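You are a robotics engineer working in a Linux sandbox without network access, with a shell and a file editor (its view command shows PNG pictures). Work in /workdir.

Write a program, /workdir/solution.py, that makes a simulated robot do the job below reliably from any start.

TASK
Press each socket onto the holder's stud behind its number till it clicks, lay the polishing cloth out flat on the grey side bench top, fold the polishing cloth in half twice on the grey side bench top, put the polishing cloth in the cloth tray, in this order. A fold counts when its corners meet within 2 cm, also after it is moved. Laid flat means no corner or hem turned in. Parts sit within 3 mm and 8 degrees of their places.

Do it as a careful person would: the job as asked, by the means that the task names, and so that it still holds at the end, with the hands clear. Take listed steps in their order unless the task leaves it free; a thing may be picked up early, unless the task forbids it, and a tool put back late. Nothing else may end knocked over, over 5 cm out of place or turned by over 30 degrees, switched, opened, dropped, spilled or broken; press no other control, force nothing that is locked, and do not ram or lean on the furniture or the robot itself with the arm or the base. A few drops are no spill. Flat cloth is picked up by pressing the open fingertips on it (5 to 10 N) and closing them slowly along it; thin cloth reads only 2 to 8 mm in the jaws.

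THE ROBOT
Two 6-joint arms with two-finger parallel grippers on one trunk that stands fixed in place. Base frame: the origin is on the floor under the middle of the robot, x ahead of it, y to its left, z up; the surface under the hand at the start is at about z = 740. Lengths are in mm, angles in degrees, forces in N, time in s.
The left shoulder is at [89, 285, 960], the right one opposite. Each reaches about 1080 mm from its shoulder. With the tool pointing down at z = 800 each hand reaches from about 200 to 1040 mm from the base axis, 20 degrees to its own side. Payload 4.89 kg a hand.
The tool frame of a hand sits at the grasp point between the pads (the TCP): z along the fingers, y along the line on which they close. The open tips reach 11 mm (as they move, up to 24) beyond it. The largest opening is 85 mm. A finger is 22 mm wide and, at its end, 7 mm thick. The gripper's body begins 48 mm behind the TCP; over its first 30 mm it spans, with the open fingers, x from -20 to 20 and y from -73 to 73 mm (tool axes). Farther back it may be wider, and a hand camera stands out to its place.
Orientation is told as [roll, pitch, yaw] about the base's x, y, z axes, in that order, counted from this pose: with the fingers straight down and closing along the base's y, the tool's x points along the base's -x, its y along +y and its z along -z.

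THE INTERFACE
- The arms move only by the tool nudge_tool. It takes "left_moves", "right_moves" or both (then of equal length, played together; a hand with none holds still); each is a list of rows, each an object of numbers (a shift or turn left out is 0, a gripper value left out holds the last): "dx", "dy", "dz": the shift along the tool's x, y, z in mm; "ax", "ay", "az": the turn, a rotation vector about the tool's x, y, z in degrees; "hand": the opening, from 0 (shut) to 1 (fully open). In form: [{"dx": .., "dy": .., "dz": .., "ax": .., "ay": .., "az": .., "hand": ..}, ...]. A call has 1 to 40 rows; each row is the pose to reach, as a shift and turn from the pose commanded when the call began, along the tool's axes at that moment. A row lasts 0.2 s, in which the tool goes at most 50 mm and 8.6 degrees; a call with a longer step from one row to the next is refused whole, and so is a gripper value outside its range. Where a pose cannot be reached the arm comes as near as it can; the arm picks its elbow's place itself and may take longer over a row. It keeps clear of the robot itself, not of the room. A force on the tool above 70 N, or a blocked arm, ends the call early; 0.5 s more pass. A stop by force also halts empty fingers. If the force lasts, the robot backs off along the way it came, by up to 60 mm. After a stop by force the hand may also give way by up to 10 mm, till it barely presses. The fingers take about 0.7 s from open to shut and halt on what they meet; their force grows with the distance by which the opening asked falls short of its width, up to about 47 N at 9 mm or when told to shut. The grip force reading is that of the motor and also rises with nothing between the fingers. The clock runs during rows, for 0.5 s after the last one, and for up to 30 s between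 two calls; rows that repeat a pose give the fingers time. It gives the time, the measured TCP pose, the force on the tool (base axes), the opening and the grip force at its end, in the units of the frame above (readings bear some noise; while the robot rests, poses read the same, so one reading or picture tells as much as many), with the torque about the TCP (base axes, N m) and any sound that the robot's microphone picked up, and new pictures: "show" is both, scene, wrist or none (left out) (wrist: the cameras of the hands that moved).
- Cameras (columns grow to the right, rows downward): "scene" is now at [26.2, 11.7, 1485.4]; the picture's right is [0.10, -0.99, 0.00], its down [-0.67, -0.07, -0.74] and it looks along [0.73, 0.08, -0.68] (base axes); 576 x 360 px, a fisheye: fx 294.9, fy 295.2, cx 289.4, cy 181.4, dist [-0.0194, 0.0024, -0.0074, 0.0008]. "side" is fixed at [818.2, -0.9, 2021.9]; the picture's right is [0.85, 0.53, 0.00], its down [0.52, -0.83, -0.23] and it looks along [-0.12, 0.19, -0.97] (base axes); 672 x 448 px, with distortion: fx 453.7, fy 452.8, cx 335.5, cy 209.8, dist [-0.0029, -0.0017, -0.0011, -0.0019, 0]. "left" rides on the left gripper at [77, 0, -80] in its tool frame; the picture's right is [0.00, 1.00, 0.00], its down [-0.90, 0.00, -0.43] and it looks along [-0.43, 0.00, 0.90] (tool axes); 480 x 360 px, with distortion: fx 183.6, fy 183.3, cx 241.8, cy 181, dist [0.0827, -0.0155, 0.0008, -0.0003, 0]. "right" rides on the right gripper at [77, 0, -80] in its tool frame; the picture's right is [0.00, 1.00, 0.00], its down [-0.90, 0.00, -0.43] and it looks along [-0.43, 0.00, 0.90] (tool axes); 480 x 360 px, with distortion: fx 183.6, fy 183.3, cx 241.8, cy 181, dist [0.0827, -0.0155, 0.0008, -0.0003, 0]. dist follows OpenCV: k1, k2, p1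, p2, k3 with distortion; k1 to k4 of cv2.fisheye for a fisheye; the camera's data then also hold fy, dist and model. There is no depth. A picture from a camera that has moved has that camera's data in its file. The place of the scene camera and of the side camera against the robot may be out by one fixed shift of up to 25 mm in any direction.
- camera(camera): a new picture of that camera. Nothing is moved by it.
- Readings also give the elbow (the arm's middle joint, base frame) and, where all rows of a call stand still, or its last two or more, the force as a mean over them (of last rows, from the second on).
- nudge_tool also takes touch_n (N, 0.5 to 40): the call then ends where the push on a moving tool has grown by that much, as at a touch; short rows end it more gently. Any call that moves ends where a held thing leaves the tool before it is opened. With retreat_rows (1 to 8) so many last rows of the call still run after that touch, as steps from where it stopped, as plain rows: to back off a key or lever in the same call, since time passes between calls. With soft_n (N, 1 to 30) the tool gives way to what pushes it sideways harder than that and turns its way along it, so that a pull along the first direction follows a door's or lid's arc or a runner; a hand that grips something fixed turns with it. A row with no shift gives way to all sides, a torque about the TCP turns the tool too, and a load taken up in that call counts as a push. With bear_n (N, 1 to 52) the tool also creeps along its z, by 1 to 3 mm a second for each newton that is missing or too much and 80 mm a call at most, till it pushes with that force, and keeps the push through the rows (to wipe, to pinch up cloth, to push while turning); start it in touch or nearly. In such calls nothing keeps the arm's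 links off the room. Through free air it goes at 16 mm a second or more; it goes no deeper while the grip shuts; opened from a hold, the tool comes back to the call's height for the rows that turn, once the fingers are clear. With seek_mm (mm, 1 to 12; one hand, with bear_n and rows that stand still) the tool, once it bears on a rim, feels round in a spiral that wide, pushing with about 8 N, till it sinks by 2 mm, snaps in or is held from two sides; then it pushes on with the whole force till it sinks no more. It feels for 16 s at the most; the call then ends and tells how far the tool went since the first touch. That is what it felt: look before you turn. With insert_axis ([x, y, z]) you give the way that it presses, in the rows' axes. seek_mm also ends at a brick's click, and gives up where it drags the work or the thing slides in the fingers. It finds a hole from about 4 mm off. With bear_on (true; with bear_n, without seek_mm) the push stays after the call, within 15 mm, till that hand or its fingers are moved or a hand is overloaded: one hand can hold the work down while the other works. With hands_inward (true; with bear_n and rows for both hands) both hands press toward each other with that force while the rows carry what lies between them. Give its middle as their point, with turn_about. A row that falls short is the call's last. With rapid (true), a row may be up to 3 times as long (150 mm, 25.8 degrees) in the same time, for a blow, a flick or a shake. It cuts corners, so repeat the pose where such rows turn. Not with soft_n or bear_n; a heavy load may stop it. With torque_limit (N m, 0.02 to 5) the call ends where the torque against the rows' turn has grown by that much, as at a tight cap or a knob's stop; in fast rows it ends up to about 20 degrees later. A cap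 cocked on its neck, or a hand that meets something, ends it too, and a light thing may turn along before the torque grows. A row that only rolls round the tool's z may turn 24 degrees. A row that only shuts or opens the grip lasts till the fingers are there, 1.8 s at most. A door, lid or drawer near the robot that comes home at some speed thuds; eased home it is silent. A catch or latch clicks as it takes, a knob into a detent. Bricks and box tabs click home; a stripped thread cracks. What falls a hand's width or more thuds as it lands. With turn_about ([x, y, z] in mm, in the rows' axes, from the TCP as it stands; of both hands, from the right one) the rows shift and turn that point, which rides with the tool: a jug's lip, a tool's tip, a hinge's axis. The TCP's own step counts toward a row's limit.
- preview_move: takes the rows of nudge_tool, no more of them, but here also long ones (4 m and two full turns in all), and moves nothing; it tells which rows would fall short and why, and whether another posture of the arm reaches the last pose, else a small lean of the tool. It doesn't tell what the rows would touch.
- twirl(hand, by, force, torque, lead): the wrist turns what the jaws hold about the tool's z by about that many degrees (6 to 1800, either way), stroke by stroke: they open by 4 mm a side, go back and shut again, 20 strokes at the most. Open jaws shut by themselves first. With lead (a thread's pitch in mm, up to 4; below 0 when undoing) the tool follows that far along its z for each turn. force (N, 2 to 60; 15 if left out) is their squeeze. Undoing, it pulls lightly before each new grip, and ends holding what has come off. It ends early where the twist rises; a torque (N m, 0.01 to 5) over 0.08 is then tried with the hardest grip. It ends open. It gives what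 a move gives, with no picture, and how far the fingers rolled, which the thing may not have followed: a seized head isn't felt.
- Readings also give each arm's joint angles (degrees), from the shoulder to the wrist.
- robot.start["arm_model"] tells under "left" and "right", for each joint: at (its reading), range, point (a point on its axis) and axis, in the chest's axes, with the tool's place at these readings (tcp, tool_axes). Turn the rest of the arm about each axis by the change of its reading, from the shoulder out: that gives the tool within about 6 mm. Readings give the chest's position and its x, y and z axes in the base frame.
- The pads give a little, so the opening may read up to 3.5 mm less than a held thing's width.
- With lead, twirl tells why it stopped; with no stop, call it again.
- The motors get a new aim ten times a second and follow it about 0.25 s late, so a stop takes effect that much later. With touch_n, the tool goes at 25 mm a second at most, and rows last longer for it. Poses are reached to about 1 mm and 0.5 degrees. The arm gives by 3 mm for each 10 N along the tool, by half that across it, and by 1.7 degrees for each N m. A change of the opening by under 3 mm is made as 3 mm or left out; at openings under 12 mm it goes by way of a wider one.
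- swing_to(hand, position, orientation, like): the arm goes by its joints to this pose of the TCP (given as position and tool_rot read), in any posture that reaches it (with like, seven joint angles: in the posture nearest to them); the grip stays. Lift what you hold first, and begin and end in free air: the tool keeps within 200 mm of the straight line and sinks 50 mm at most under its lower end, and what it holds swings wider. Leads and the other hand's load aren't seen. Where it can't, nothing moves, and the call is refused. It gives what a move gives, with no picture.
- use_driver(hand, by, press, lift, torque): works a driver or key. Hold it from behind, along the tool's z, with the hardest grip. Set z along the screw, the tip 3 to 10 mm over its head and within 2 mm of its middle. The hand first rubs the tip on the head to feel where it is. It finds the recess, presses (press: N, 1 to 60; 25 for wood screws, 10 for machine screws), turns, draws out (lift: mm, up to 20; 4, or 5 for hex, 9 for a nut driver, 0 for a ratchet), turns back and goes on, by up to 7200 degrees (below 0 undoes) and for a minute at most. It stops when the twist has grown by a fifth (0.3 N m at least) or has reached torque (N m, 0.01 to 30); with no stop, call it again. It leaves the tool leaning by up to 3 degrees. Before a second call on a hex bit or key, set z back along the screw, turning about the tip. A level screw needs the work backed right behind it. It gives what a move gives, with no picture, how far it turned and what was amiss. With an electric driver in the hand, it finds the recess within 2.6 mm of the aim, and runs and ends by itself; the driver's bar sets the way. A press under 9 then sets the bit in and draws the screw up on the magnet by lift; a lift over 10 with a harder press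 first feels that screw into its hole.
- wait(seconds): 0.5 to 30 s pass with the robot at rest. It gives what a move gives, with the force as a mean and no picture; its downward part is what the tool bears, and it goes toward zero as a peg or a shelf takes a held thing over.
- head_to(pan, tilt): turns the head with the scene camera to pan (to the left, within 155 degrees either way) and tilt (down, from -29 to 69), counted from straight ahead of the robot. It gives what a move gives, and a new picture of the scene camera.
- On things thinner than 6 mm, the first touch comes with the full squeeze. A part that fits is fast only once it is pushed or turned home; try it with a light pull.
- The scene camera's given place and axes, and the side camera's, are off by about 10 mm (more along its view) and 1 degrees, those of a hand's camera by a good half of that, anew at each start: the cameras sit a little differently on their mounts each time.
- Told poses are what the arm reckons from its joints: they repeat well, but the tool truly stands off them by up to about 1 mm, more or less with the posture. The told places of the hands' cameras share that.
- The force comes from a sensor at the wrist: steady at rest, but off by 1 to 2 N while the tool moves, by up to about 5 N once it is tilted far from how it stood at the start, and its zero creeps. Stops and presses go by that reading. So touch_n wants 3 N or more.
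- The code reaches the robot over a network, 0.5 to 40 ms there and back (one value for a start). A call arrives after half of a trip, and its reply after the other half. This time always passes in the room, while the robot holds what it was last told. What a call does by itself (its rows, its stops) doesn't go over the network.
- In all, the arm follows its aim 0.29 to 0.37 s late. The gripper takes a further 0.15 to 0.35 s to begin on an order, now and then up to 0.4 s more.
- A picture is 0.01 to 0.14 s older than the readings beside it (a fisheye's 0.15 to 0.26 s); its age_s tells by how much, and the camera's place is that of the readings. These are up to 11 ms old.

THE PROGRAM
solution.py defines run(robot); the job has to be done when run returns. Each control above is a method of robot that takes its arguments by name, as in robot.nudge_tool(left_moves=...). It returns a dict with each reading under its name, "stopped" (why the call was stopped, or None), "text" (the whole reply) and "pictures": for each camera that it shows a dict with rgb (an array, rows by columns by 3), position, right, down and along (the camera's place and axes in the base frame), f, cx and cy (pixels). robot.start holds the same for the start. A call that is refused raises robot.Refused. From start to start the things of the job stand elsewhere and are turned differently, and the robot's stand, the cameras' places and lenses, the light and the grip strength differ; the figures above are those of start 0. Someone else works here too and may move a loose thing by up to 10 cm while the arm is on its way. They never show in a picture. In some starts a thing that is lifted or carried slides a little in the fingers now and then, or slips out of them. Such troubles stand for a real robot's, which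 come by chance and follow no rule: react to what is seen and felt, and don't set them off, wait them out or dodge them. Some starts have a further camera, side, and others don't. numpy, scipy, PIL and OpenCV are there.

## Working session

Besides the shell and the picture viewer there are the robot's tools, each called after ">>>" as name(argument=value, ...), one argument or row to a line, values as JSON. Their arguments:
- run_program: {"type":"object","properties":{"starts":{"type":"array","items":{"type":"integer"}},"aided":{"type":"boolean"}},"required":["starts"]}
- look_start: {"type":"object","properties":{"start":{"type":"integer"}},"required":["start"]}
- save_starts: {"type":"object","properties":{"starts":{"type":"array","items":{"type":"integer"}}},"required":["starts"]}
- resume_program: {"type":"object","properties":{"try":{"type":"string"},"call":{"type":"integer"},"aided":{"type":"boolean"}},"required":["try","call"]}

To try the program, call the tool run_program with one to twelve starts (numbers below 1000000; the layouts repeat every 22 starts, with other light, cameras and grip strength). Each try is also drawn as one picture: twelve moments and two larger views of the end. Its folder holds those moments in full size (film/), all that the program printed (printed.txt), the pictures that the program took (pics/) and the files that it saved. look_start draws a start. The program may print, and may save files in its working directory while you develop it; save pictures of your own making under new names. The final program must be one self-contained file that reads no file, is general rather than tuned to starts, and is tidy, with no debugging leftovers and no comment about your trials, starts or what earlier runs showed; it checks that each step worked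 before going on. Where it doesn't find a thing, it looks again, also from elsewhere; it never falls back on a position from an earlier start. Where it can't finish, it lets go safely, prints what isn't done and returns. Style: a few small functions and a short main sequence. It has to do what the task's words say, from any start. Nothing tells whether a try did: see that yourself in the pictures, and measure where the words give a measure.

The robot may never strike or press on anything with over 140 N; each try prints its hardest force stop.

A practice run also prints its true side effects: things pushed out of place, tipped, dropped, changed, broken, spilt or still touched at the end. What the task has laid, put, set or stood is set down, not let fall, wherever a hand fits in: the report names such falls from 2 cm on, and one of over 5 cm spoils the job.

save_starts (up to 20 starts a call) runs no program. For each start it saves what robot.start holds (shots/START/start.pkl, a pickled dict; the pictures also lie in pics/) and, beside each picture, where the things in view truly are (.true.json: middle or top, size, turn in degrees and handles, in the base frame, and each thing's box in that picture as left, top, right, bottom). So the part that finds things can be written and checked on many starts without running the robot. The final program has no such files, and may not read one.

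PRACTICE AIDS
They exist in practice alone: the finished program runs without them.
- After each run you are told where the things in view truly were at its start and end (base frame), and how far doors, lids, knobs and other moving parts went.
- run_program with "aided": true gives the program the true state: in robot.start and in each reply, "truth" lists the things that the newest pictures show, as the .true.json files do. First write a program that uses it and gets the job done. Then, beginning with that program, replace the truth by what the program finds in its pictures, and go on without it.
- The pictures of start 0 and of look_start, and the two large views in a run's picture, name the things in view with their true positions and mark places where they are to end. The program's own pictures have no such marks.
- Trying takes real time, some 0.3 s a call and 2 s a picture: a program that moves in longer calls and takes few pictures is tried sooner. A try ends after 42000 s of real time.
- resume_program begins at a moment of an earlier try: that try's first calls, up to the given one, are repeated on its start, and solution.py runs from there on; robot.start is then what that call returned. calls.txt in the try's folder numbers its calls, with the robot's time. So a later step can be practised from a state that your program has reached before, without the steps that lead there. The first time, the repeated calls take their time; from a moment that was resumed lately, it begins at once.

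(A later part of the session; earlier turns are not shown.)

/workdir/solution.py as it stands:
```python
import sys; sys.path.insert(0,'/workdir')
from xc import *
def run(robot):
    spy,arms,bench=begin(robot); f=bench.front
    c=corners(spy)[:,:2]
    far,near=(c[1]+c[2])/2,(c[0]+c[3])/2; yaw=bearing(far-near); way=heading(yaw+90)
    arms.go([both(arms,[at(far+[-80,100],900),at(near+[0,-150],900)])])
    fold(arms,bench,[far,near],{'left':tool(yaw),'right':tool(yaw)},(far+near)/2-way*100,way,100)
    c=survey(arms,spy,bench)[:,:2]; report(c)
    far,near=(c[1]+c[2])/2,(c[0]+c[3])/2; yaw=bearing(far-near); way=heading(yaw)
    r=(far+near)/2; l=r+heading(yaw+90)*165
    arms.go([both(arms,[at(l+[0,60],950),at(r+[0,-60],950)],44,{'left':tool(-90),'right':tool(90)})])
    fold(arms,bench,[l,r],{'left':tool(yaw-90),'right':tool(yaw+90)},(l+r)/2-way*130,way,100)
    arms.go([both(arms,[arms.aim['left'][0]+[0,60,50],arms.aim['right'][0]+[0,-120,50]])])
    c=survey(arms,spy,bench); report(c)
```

```bash
cd /workdir && ls && ls src runs && wc -l src/*.py dev.py xc.py solution.py && cat src/a_motion.py src/b_view.py
```

```text
__pycache__
base.py
crop.py
dev.py
lg.py
looks.py
mont.py
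pics
pk.py
runs
shots
sl.py
sl2.py
solution.py
src
start0
summ.py
t1.py
t10.py
t11.py
t12.py
t2.py
t3.py
t4.py
t5.py
t6.py
t7.py
t8.py
t9.py
tile.py
xc.py
runs:
003_start16
004_start4
005_start4
006_start114
006_start26
006_start4
006_start48
006_start70
006_start92
007_start0
007_start12
007_start4
007_start6
008_start4
009_start4
010_start0
010_start1
010_start2
010_start3
011_start2
011_start3
012_start1
012_start16
012_start2
012_start3
013_start1
013_start16
013_start2
013_start3
014_start1
014_start16
014_start3
014_start5
014_start7
014_start9
015_start5
015_start9
016_start4
017_start4
018_start4
019_start4
020_start4

src:
a_motion.py
b_view.py
c_holder.py
d_sockets.py
e_fit.py
f_cloth.py
  142 src/a_motion.py
   64 src/b_view.py
  142 src/c_holder.py
  131 src/d_sockets.py
  248 src/e_fit.py
   98 src/f_cloth.py
   50 dev.py
   72 xc.py
   15 solution.py
  962 total
"""Presses the sockets onto their studs, then spreads, folds and stows the polishing cloth.

Lengths are in mm, angles in degrees, places in the robot's base frame.
"""
import itertools
import math

import cv2
import numpy as np
from scipy import ndimage, optimize
from scipy.sparse import csgraph
from scipy.spatial.transform import Rotation

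HANDS = ("left", "right")
OPEN = 85.0


class Trouble(Exception):
    """A step cannot be finished."""


# ---------------------------------------------------------------- geometry

def unit(v):
    return np.asarray(v, float) / np.linalg.norm(v)


def heading(degrees):
    return np.array([math.cos(math.radians(degrees)), math.sin(math.radians(degrees))])


def bearing(v):
    return math.degrees(math.atan2(v[1], v[0]))


def wrap(degrees, period=360.0):
    return (degrees + period / 2) % period - period / 2


def across(v):
    return np.array([-v[1], v[0]])


def at(xy, z):
    return np.array([xy[0], xy[1], z], float)


def turn(axis, degrees):
    return Rotation.from_rotvec(unit(axis) * degrees, degrees=True).as_matrix()


def tool(yaw=0.0, pitch=0.0, roll=0.0):
    """Axes of a hand; without pitch and roll the fingers point straight down."""
    return Rotation.from_euler("xyz", [roll, pitch, yaw], degrees=True).as_matrix() @ np.diag([-1.0, 1.0, -1.0])


def between(a, b):
    """Rotation vector that turns axes a into axes b, told in a."""
    return Rotation.from_matrix(a.T @ b).as_rotvec(degrees=True)


def tip_reach(gap):
    """How far the fingertips stand beyond the grasp point at this opening."""
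    return float(np.interp(gap, [15, 30, 45, 60, 85], [23.7, 23.0, 21.3, 18.3, 10.5]))


# ---------------------------------------------------------------- motion

class Arms:
    """Moves the hands to poses in the base frame and keeps the newest readings."""

    def __init__(self, robot):
        self.robot = robot
        self.reading = robot.start
        self.aim = {hand: self.pose(hand) for hand in HANDS}
        self.mount = np.zeros(6)

    def pose(self, hand):
        roll, pitch, yaw = self.reading[hand + "_tool_rot"]
        return np.array(self.reading[hand + "_position"], float), tool(yaw, pitch, roll)

    def gap(self, hand):
        return self.reading[hand + "_finger_gap"]

    def force(self, hand):
        return np.array(self.reading[hand + "_contact_force"], float)

    def heard(self, sound):
        return sound in self.reading["text"]

    def look(self, place=None, axes=None, gap=None):
        """Takes a picture with the left hand's camera, from this pose of the hand."""
        self.move("left", place, axes, gap, hold=1)
        return View(self.robot.camera(camera="left")["pictures"]["left"], self.mount)

    def move(self, hand, place=None, axes=None, gap=None, **options):
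        return self.go([{hand: (place, axes, gap)}], **options)

    def go(self, legs, step=45.0, hold=0, **options):
        """Plays legs of {hand: (place, axes, gap)}, where None keeps what was. True if all arrived."""
        track = self._track(legs, step)
        track += track[-1:] * hold
        for first in range(0, len(track), 40):
            part = track[first:first + 40]
            moves = {hand + "_moves": [self._row(hand, *poses[hand]) for poses in part] for hand in part[0]}
            self.reading = self.robot.nudge_tool(**moves, **options)
            arrived = not self.reading["stopped"]
            for hand, (place, axes, _) in part[-1].items():
                here = self.pose(hand)
                short = np.linalg.norm(here[0] - place) > 6 or np.linalg.norm(between(here[1], axes)) > 4
                self.aim[hand] = here if short or self.reading["stopped"] or "bear_n" in options else (place, axes)
                arrived = arrived and (not short or "bear_n" in options)
            if not arrived:
                return False
        return True

    def _track(self, legs, step):
        now = {hand: self.aim[hand] for hand in HANDS if any(hand in leg for leg in legs)}
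        track = []
        for leg in legs:
            moves = {}
            for hand, (start, axes) in now.items():
                place, end_axes, gap = leg.get(hand, (None, None, None))
                moves[hand] = (np.zeros(3) if place is None else np.asarray(place, float) - start,
                               np.zeros(3) if end_axes is None else between(axes, end_axes), gap)
            rows = max(1, *(math.ceil(max(np.linalg.norm(shift) / step, np.linalg.norm(spin) / 8))
                            for shift, spin, _ in moves.values()))
            for share in np.arange(1, rows + 1) / rows:
                track.append({hand: (now[hand][0] + share * shift,
                                     now[hand][1] @ Rotation.from_rotvec(share * spin, degrees=True).as_matrix(), gap)
                              for hand, (shift, spin, gap) in moves.items()})
            now = {hand: poses[:2] for hand, poses in track[-1].items()}
        return track

    def _row(self, hand, place, axes, gap):
        start, start_axes = self.aim[hand]
        numbers = [*start_axes.T @ (place - start), *between(start_axes, axes)]
        row = dict(zip(("dx", "dy", "dz", "ax", "ay", "az"), map(float, numbers)))
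        if gap is not None:
            row["hand"] = float(np.clip(gap / OPEN, 0, 1))
        return row


# ---------------------------------------------------------------- pictures

class View:
    """A picture with its camera; mount is a correction (shift, turn) in the camera's own axes."""

    def __init__(self, picture, mount=np.zeros(6)):
        self.picture = picture
        self.rgb = np.asarray(picture["rgb"], np.float32)
        self.remount(mount)

    def remount(self, mount):
        told = np.column_stack([self.picture[name] for name in ("right", "down", "along")])
        self.place = np.asarray(self.picture["position"], float) + told @ mount[:3]
        self.axes = told @ Rotation.from_rotvec(mount[3:], degrees=True).as_matrix()
        return self

    def project(self, points):
        """Pixels of points in the base frame; what the lens cannot show goes off the picture."""
        x, y, z = np.moveaxis((np.asarray(points, float) - self.place) @ self.axes, -1, 0)
        hidden = z < 0.45 * np.hypot(x, y) + 1e-6
        z = np.where(hidden, 1e6, z)
        x, y = x / z, y / z
        r2 = x * x + y * y
        k = self.picture["dist"]
        if self.picture["model"] == "fisheye":
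            r = np.sqrt(r2) + 1e-9
            angle = np.arctan(r)
            scale = angle * np.polyval([k[3], k[2], k[1], k[0], 1], angle ** 2) / r
            x, y = x * scale, y * scale
        else:
            hidden = hidden | (r2 > 3.2)
            scale = np.polyval([k[4], k[1], k[0], 1], r2)
            x, y = (x * scale + 2 * k[2] * x * y + k[3] * (r2 + 2 * x * x),
                    y * scale + 2 * k[3] * x * y + k[2] * (r2 + 2 * y * y))
        pixels = np.stack([self.picture["f"] * x + self.picture["cx"], self.picture["fy"] * y + self.picture["cy"]], -1)
        pixels[hidden] = -100
        return pixels

    def sample(self, points, layer=None):
        """The picture, or a layer of its size, at these points; NaN off the picture."""
        pixels = self.project(points).astype(np.float32)
        grid = pixels.reshape(pixels.shape[0], -1, 2)
        values = cv2.remap(self.rgb if layer is None else layer, grid, None, cv2.INTER_LINEAR,
                           borderMode=cv2.BORDER_CONSTANT, borderValue=(np.nan,) * 3)
        return values.reshape(pixels.shape[:-1] + values.shape[2:])


class Chart:
    """A level grid of points: rows run along x, columns along y."""

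    def __init__(self, middle, half, z, cell):
        self.cell = cell
        self.origin = np.asarray(middle[:2], float) - half
        xs, ys = (self.origin[i] + np.arange(0, 2 * np.broadcast_to(half, 2)[i], cell) for i in range(2))
        self.points = np.stack(np.broadcast_arrays(xs[:, None], ys[None, :], float(z)), -1)

    def xy(self, pixels):
        """Places of (column, row) pixels."""
        return self.origin + np.asarray(pixels, float)[..., ::-1] * self.cell

    def pixels(self, xy):
        return ((np.asarray(xy, float)[..., :2] - self.origin) / self.cell)[..., ::-1]
```

```bash
cd /workdir && cat src/f_cloth.py dev.py xc.py solution.py
```

```text
# ---------------------------------------------------------------- seeing the cloth

SIDE = 335.0


def yellowness(rgb):
    r, g, b = np.moveaxis(rgb, -1, 0)
    return (np.minimum(r, 1.3 * g) - b) / (r + g + b + 20)


class Outline:
    """The cloth's outline on the bench, one point a millimetre, anticlockwise."""

    def __init__(self, chart, mask):
        contour = max(cv2.findContours(mask, cv2.RETR_EXTERNAL, cv2.CHAIN_APPROX_NONE)[0], key=cv2.contourArea)
        ring = ndimage.gaussian_filter1d(chart.xy(contour[:, 0]), 1.5, axis=0, mode="wrap")
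        if cv2.contourArea(ring.astype(np.float32), True) < 0:
            ring = ring[::-1]
        ring = np.vstack([ring, ring[:1]])
        run = np.concatenate([[0], np.cumsum(np.linalg.norm(np.diff(ring, axis=0), axis=1))])
        self.ring = np.column_stack([np.interp(np.arange(run[-1]), run, ring[:, i]) for i in range(2)])
        self.area = cv2.contourArea(self.ring.astype(np.float32))
        self.middle = self.ring.mean(0)

    def tips(self, reach=22, widest=135):
        """Pointed places of the outline as (index, angle, outward direction)."""
        ahead, back = (np.roll(self.ring, shift, 0) - self.ring for shift in (-reach, reach))
        start = np.degrees(np.arctan2(ahead[:, 1], ahead[:, 0]))
        angle = (np.degrees(np.arctan2(back[:, 1], back[:, 0])) - start) % 360
        sharpest = ndimage.minimum_filter1d(angle, 2 * reach + 1, mode="wrap")
        return [(i, angle[i], -heading(start[i] + angle[i] / 2)) for i in np.flatnonzero((angle == sharpest) & (angle < widest))]

    def stretch(self, first, last):
        """The outline from one index on to another."""
        return np.roll(self.ring, -first, 0)[:(last - first) % len(self.ring) + 1]


def cloth_outline(view, middle, z):
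    chart = Chart(middle, 380, z, 1.0)
    shade = yellowness(view.sample(chart.points))
    mask = cv2.morphologyEx((np.nan_to_num(shade) > 0.17).astype(np.uint8), cv2.MORPH_OPEN, np.ones((3, 3), np.uint8))
    return Outline(chart, mask)


def look_at_cloth(arms, bench):
    middle = bench.spread
    arms.go([{"left": (at(middle + [-8, 0], bench.z + 380), tool(), OPEN),
              "right": (at(middle + [-100, -330], bench.z + 300), tool(30), OPEN)}], hold=1)
    view = View(arms.robot.camera(camera="left")["pictures"]["left"])
    return cloth_outline(view, middle, bench.z + 1)


# ---------------------------------------------------------------- handling the cloth

def pinch(arms, bench, grips, gap=50.0, lean=3.0, press=8.0):
    """Pinches at {hand: (spot, outward)}, closing along outward with the outer finger a little lower."""
    axes = {}
    for hand, (spot, outward) in grips.items():
        home = -45 if hand == "left" else 45
        yaw = home + wrap(bearing(outward) - 90 - home, 180)
        axes[hand] = turn(at(across(outward), 0), lean) @ tool(yaw)
    def poses(height, opening):
        return {hand: (at(spot, bench.z + height) - axes[hand][:, 2] * tip_reach(gap), axes[hand], opening) for hand, (spot, _) in grips.items()}
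    arms.go([poses(110, gap)])
    arms.go([poses(8, gap)], step=30)
    arms.go([{hand: (None, None, gap) for hand in grips}], hold=5, bear_n=press)
    arms.go([{hand: (None, None, opening) for hand in grips} for opening in [*np.linspace(gap, 0, 6)[1:], 0]], bear_n=press)
    arms.go([{hand: (arms.aim[hand][0] + [0, 0, 50], None, 0) for hand in grips}], step=15, hold=1, show="wrist")
    return {hand: arms.gap(hand) > 0.5 for hand in grips}


def hold_out(arms, bench):
    """Lifts the cloth by both hands, lines them up along y and draws it taut. Gives the span."""
    left, right = (arms.aim[hand][0][:2] for hand in HANDS)
    span = np.linalg.norm(left - right) - 10
    swing = 90 - bearing(left - right)
    start = {hand: arms.aim[hand][1] for hand in HANDS}
    legs = []
    for share in np.linspace(0, 1, 5):
        middle = (left + right) / 2 * (1 - share) + (bench.spread + [-60, 0]) * share
        half = heading(90 - swing * (1 - share)) * span / 2
        z = bench.z + 250 + 120 * share
        legs.append({hand: (at(middle + side * half, z), turn([0, 0, 1], swing * share) @ start[hand], 0) for hand, side in zip(HANDS, (1, -1))})
    arms.go(legs, step=35, hold=1)
    arms.go([{hand: (at(middle + [0, side * 215], z), None, 0) for hand, side in zip(HANDS, (1, -1))}], step=2.5, touch_n=3, show="scene")
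    return arms.pose("left")[0][1] - arms.pose("right")[0][1]


def lay_down(arms, bench, span):
    """Draws the hanging cloth over the bench's front edge and lets it go."""
    def poses(x, height, gap=0):
        return {hand: ([bench.front + x, bench.spread[1] + side * span / 2, bench.z + height + tip_reach(0)], None, gap) for hand, side in zip(HANDS, (1, -1))}
    arms.go([poses(-40, 330), poses(-40, 250)], step=30, hold=2, show="scene")
    arms.go([poses(50, 240), poses(260, 35), poses(320, 5)], step=20, show="both")
    arms.go([poses(320, 5, 50)], hold=1)
    arms.go([poses(320, 100, 50)], step=30)

import os,re,time,pickle,glob,json,sys,traceback
import numpy as np, cv2
def load(ns,parts='*'):
    for f in sorted(glob.glob('/workdir/src/*.py')):
        exec(compile(open(f).read(),f,'exec'),ns)
def start_no(): return int(re.search(r'start(\d+)',os.getcwd()).group(1))
LOG=None
def log(*a):
    global LOG
    if LOG is None: LOG=open('log.txt','a',buffering=1)
    print(*[np.round(x,1).tolist() if isinstance(x,(np.ndarray,float)) else x for x in a],file=LOG)
KNOWN=re.compile(r"^(time|(left|right)_(position|tool_rot|contact_force|moment|finger_gap|grasp_force|joint angles|elbow)|chest|head pan|(left|right) joints allow|taken|(left|right)_mean force)")
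class Spy:
    def __init__(s,robot): s.r=robot; s.start=robot.start; s.Refused=robot.Refused; s.n=0; s.truth=robot.start.get('truth'); s.pics=[]
    def __getattr__(s,name):
        def call(**kw):
            t=time.time(); r=getattr(s.r,name)(**kw); s.n+=1
            who=[f.name for f in traceback.extract_stack()[:-1] if '/src/' in f.filename and f.name not in('go','move')][-1:]
            line=f"#{s.n} {name[:6]} {''.join(who)} t={r.get('time')} ({time.time()-t:.0f}s)"
            for h in ('left','right'):
                if h+'_moves' in kw:
                    line+=f" {h[0].upper()}{np.round(r[h+'_position'],1).tolist()} r{np.round(r[h+'_tool_rot']).astype(int).tolist()} F{r[h+'_contact_force']} g{r[h+'_finger_gap']}/{r[h+'_grasp_force']:.0f}".replace(', ',',')
            line+=''.join(f' {k}={v}' for k,v in kw.items() if not k.endswith('moves'))
            line+=' '+' | '.join(l[:230] for l in r['text'].split('\n') if l and not KNOWN.match(l))
            log(line)
            if r.get('pictures'):
                s.truth=r.get('truth',s.truth)
                if s.truth:
                    c=[t for t in s.truth if t['name']=='polishing cloth']
                    if c and getattr(s.r,'x',1) and s.__dict__.get('lastc')!=c[0]['own_corners']:
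                        s.lastc=c[0]['own_corners']; log('    CLOTH',np.array(c[0]['own_corners']).astype(int).tolist(),c[0]['lies_open'],c[0]['top_z'])
                for c,p in r['pictures'].items():
                    pickle.dump(dict(p,truth=r.get('truth'),reading={k:v for k,v in r.items() if k not in('pictures','truth','text')}),open(f'p{s.n:03d}_{c}.pkl','wb'))
            return r
        return call
    def thing(s,name): return [t for t in s.truth if t['name']==name][0]
class AidedBench:
    def __init__(s,spy):
        b=np.array(spy.thing('grey side bench top')['top']); s.z=740.; s.front=b[0]-327.5; s.left=b[1]+150; s.right=b[1]-540
        s.spread=np.array([s.front+190,s.left-205])
def aided_tray(ns,arms,spy,bench):
    t=spy.thing('cloth tray inside'); c=np.array(t['top'][:2]); n=ns['heading'](-90+ns['wrap'](t['yaw']+90,90))
    R=ns['tool'](ns['wrap'](ns['bearing'](n)+90,180)); p=c+n*115; at=ns['at']; q=p+[0,bench.right+125-c[1]]
    arms.go([{'right':(at(p,860),R,35)},{'right':(at(p,783),R,35)}])
    arms.move('right',gap=0,show='wrist')
    arms.move('right',at(q,784),step=20)
    arms.move('right',gap=35); arms.move('right',at(q,880))
def run_no(): return int(os.path.basename(os.getcwd())[:3])
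def snap(spy,name='left'):
    return spy.camera(camera=name)
# cloth experiments (dev)
import dev
from dev import log
dev.load(globals())
def corners(spy): return np.array(spy.thing('polishing cloth')['own_corners'])
def survey(arms,spy,bench,mid=None,h=380):
    mid=bench.spread if mid is None else mid
    arms.go([{"left": (at(mid + [-8, 0], bench.z + h), tool(), OPEN),"right": (at(mid + [-100, -330], bench.z + 300), tool(30), OPEN)}], hold=1, show='both')
    c=corners(spy); log('SURVEY',spy.n,[round(math.dist(c[i],c[(i+1)%4])) for i in range(4)],[round(math.dist(c[i],c[i+2])) for i in range(2)]); return c
def grip_axes(hand,outward,lean):
    home = -45 if hand == "left" else 45
    return turn(at(across(outward), 0), lean) @ tool(home + wrap(bearing(outward) - 90 - home, 180))
def pinch2(arms, bench, grips, gap=40.0, lean=3.0, press=8.0, lift=30, axes=None):
    axes = axes or {hand: grip_axes(hand,o,lean) for hand,(s,o) in grips.items()}
    def poses(height, opening):
        A={hand:in_reach(hand,at(spot,bench.z+height),axes[hand]) for hand,(spot,_) in grips.items()}
        return {hand: (at(spot, bench.z + height) - A[hand][:, 2] * tip_reach(gap), A[hand], opening) for hand, (spot, _) in grips.items()}
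    arms.go([poses(110, gap)])
    arms.go([poses(9, gap)], step=30)
    arms.go([{hand: (None, None, gap) for hand in grips}], hold=5, bear_n=press)
    arms.go([{hand: (None, None, opening) for hand in grips} for opening in [*np.linspace(gap, 0, 5)[1:], 0]], bear_n=press, show='wrist')
    log('PINCH',[arms.gap(h) for h in grips])
def both(arms,places,gap=None,axes=None):
    return {h:(p,None if axes is None else axes[h],gap) for h,p in zip(HANDS,places)}
def tips(mid,half,height,bench): return [at(mid+s*half,bench.z+height+23.7) for s in (1,-1)]
def taut(arms,most=25,n=3):
    l,r=(arms.aim[h][0] for h in HANDS); d=unit(l-r)
    arms.go([both(arms,[l+d*most,r-d*most])],step=2,touch_n=n)
    l,r=(arms.pose(h)[0] for h in HANDS); log('TAUT',np.linalg.norm(l-r)); return np.linalg.norm(l-r)
def release(arms,way,gap=30):
    P=[arms.aim[h][0] for h in HANDS]
    arms.go([both(arms,[p+at(way,0)*gap/2 for p in P],gap)],hold=2,show='wrist')
    arms.go([both(arms,[p+at(way,0)*gap/2+[-10,0,70] for p in P],gap)],step=25)
def begin(robot):
    spy=dev.Spy(robot); arms=Arms(spy)
    r=spy.nudge_tool(left_moves=[{}],show='both'); spy.truth=r['truth']
    if not [t for t in spy.truth if 'bench' in t['name']]: spy.truth=spy.truth+[dict(name='grey side bench top',top=BENCHES[dev.start_no()%22])]
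    return spy,arms,dev.AidedBench(spy)
BENCHES={4:[863,95,740]}
def pitched(p): return {'left':turn([0,1,0],-p)@tool(-90),'right':turn([0,1,0],-p)@tool(90)}
def held(mid,half,height,bench,axes,gap=None):
    return {h:(at(np.array(mid)+s*np.array(half),bench.z+height)-axes[h][:,2]*23.7,axes[h],gap) for h,s in zip(HANDS,(1,-1))}
def leaned(axes,way,deg):
    """wrist leans towards way"""
    return turn(at(across(way),0),deg)@axes
def fold(arms,bench,ends,axes,start,way,drag,hang=147,gap=44,press=8,inset=14):
    e=unit(ends[0]-ends[1]); P=[ends[0]-e*inset,ends[1]+e*inset]
    pinch2(arms,bench,{h:(p,None) for h,p in zip(HANDS,P)},gap,axes=axes,press=press)
    mid=(P[0]+P[1])/2; half=(P[0]-P[1])/2-e*1
    arms.go([held(mid,half,40,bench,axes,0)],step=15,show='wrist')
    assert arms.go([held(mid,half,110,bench,axes),held(start,half,hang+35,bench,axes)],step=15,hold=3,show='both')
    la=axes
    assert arms.go([held(start+way*s,half,h,bench,a) for s,h,a in ((0,hang+8,axes),(70,hang-50,axes),(hang+drag*0.4,35,la),(hang+drag,12,la))],step=12,show='both')
    release(arms,way)
def report(c):
    log('CORNERS',[round(math.dist(c[i],c[j])) for i,j in ((0,1),(1,2),(2,3),(3,0),(0,2),(1,3))])

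def in_reach(hand, tip, axes):
    """These axes, with the wrist leaned towards the arm's base as far as is needed to get the fingertips there."""
    base = np.array([60.0, 420.0 if hand == "left" else -420.0, 960.0])
    for lean in range(0, 60, 2):
        leaned = turn(at(across(unit(base[:2] - tip[:2])), 0), lean) @ axes
        wrist = tip - 266 * leaned[:, 2] - base
        outward = leaned[:2, 2] @ unit(wrist[:2])
        if math.hypot(math.sqrt(wrist[:2] @ wrist[:2] - 136 ** 2) - 100 * math.sqrt(1 - outward ** 2), wrist[2] - 100 * outward) < 800:
            break
    return leaned
def held(mid,half,height,bench,axes,gap=None):
    out={}
    for h,s in zip(HANDS,(1,-1)):
        tip=at(np.array(mid)+s*np.array(half),bench.z+height); a=in_reach(h,tip,axes[h]); out[h]=(tip-a[:,2]*23.7,a,gap)
    return out
import sys; sys.path.insert(0,'/workdir')
from xc import *
def run(robot):
    spy,arms,bench=begin(robot); f=bench.front
    c=corners(spy)[:,:2]
    far,near=(c[1]+c[2])/2,(c[0]+c[3])/2; yaw=bearing(far-near); way=heading(yaw+90)
    arms.go([both(arms,[at(far+[-80,100],900),at(near+[0,-150],900)])])
    fold(arms,bench,[far,near],{'left':tool(yaw),'right':tool(yaw)},(far+near)/2-way*100,way,100)
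    c=survey(arms,spy,bench)[:,:2]; report(c)
    far,near=(c[1]+c[2])/2,(c[0]+c[3])/2; yaw=bearing(far-near); way=heading(yaw)
    r=(far+near)/2; l=r+heading(yaw+90)*165
    arms.go([both(arms,[at(l+[0,60],950),at(r+[0,-60],950)],44,{'left':tool(-90),'right':tool(90)})])
    fold(arms,bench,[l,r],{'left':tool(yaw-90),'right':tool(yaw+90)},(l+r)/2-way*130,way,100)
    arms.go([both(arms,[arms.aim['left'][0]+[0,60,50],arms.aim['right'][0]+[0,-120,50]])])
    c=survey(arms,spy,bench); report(c)
```

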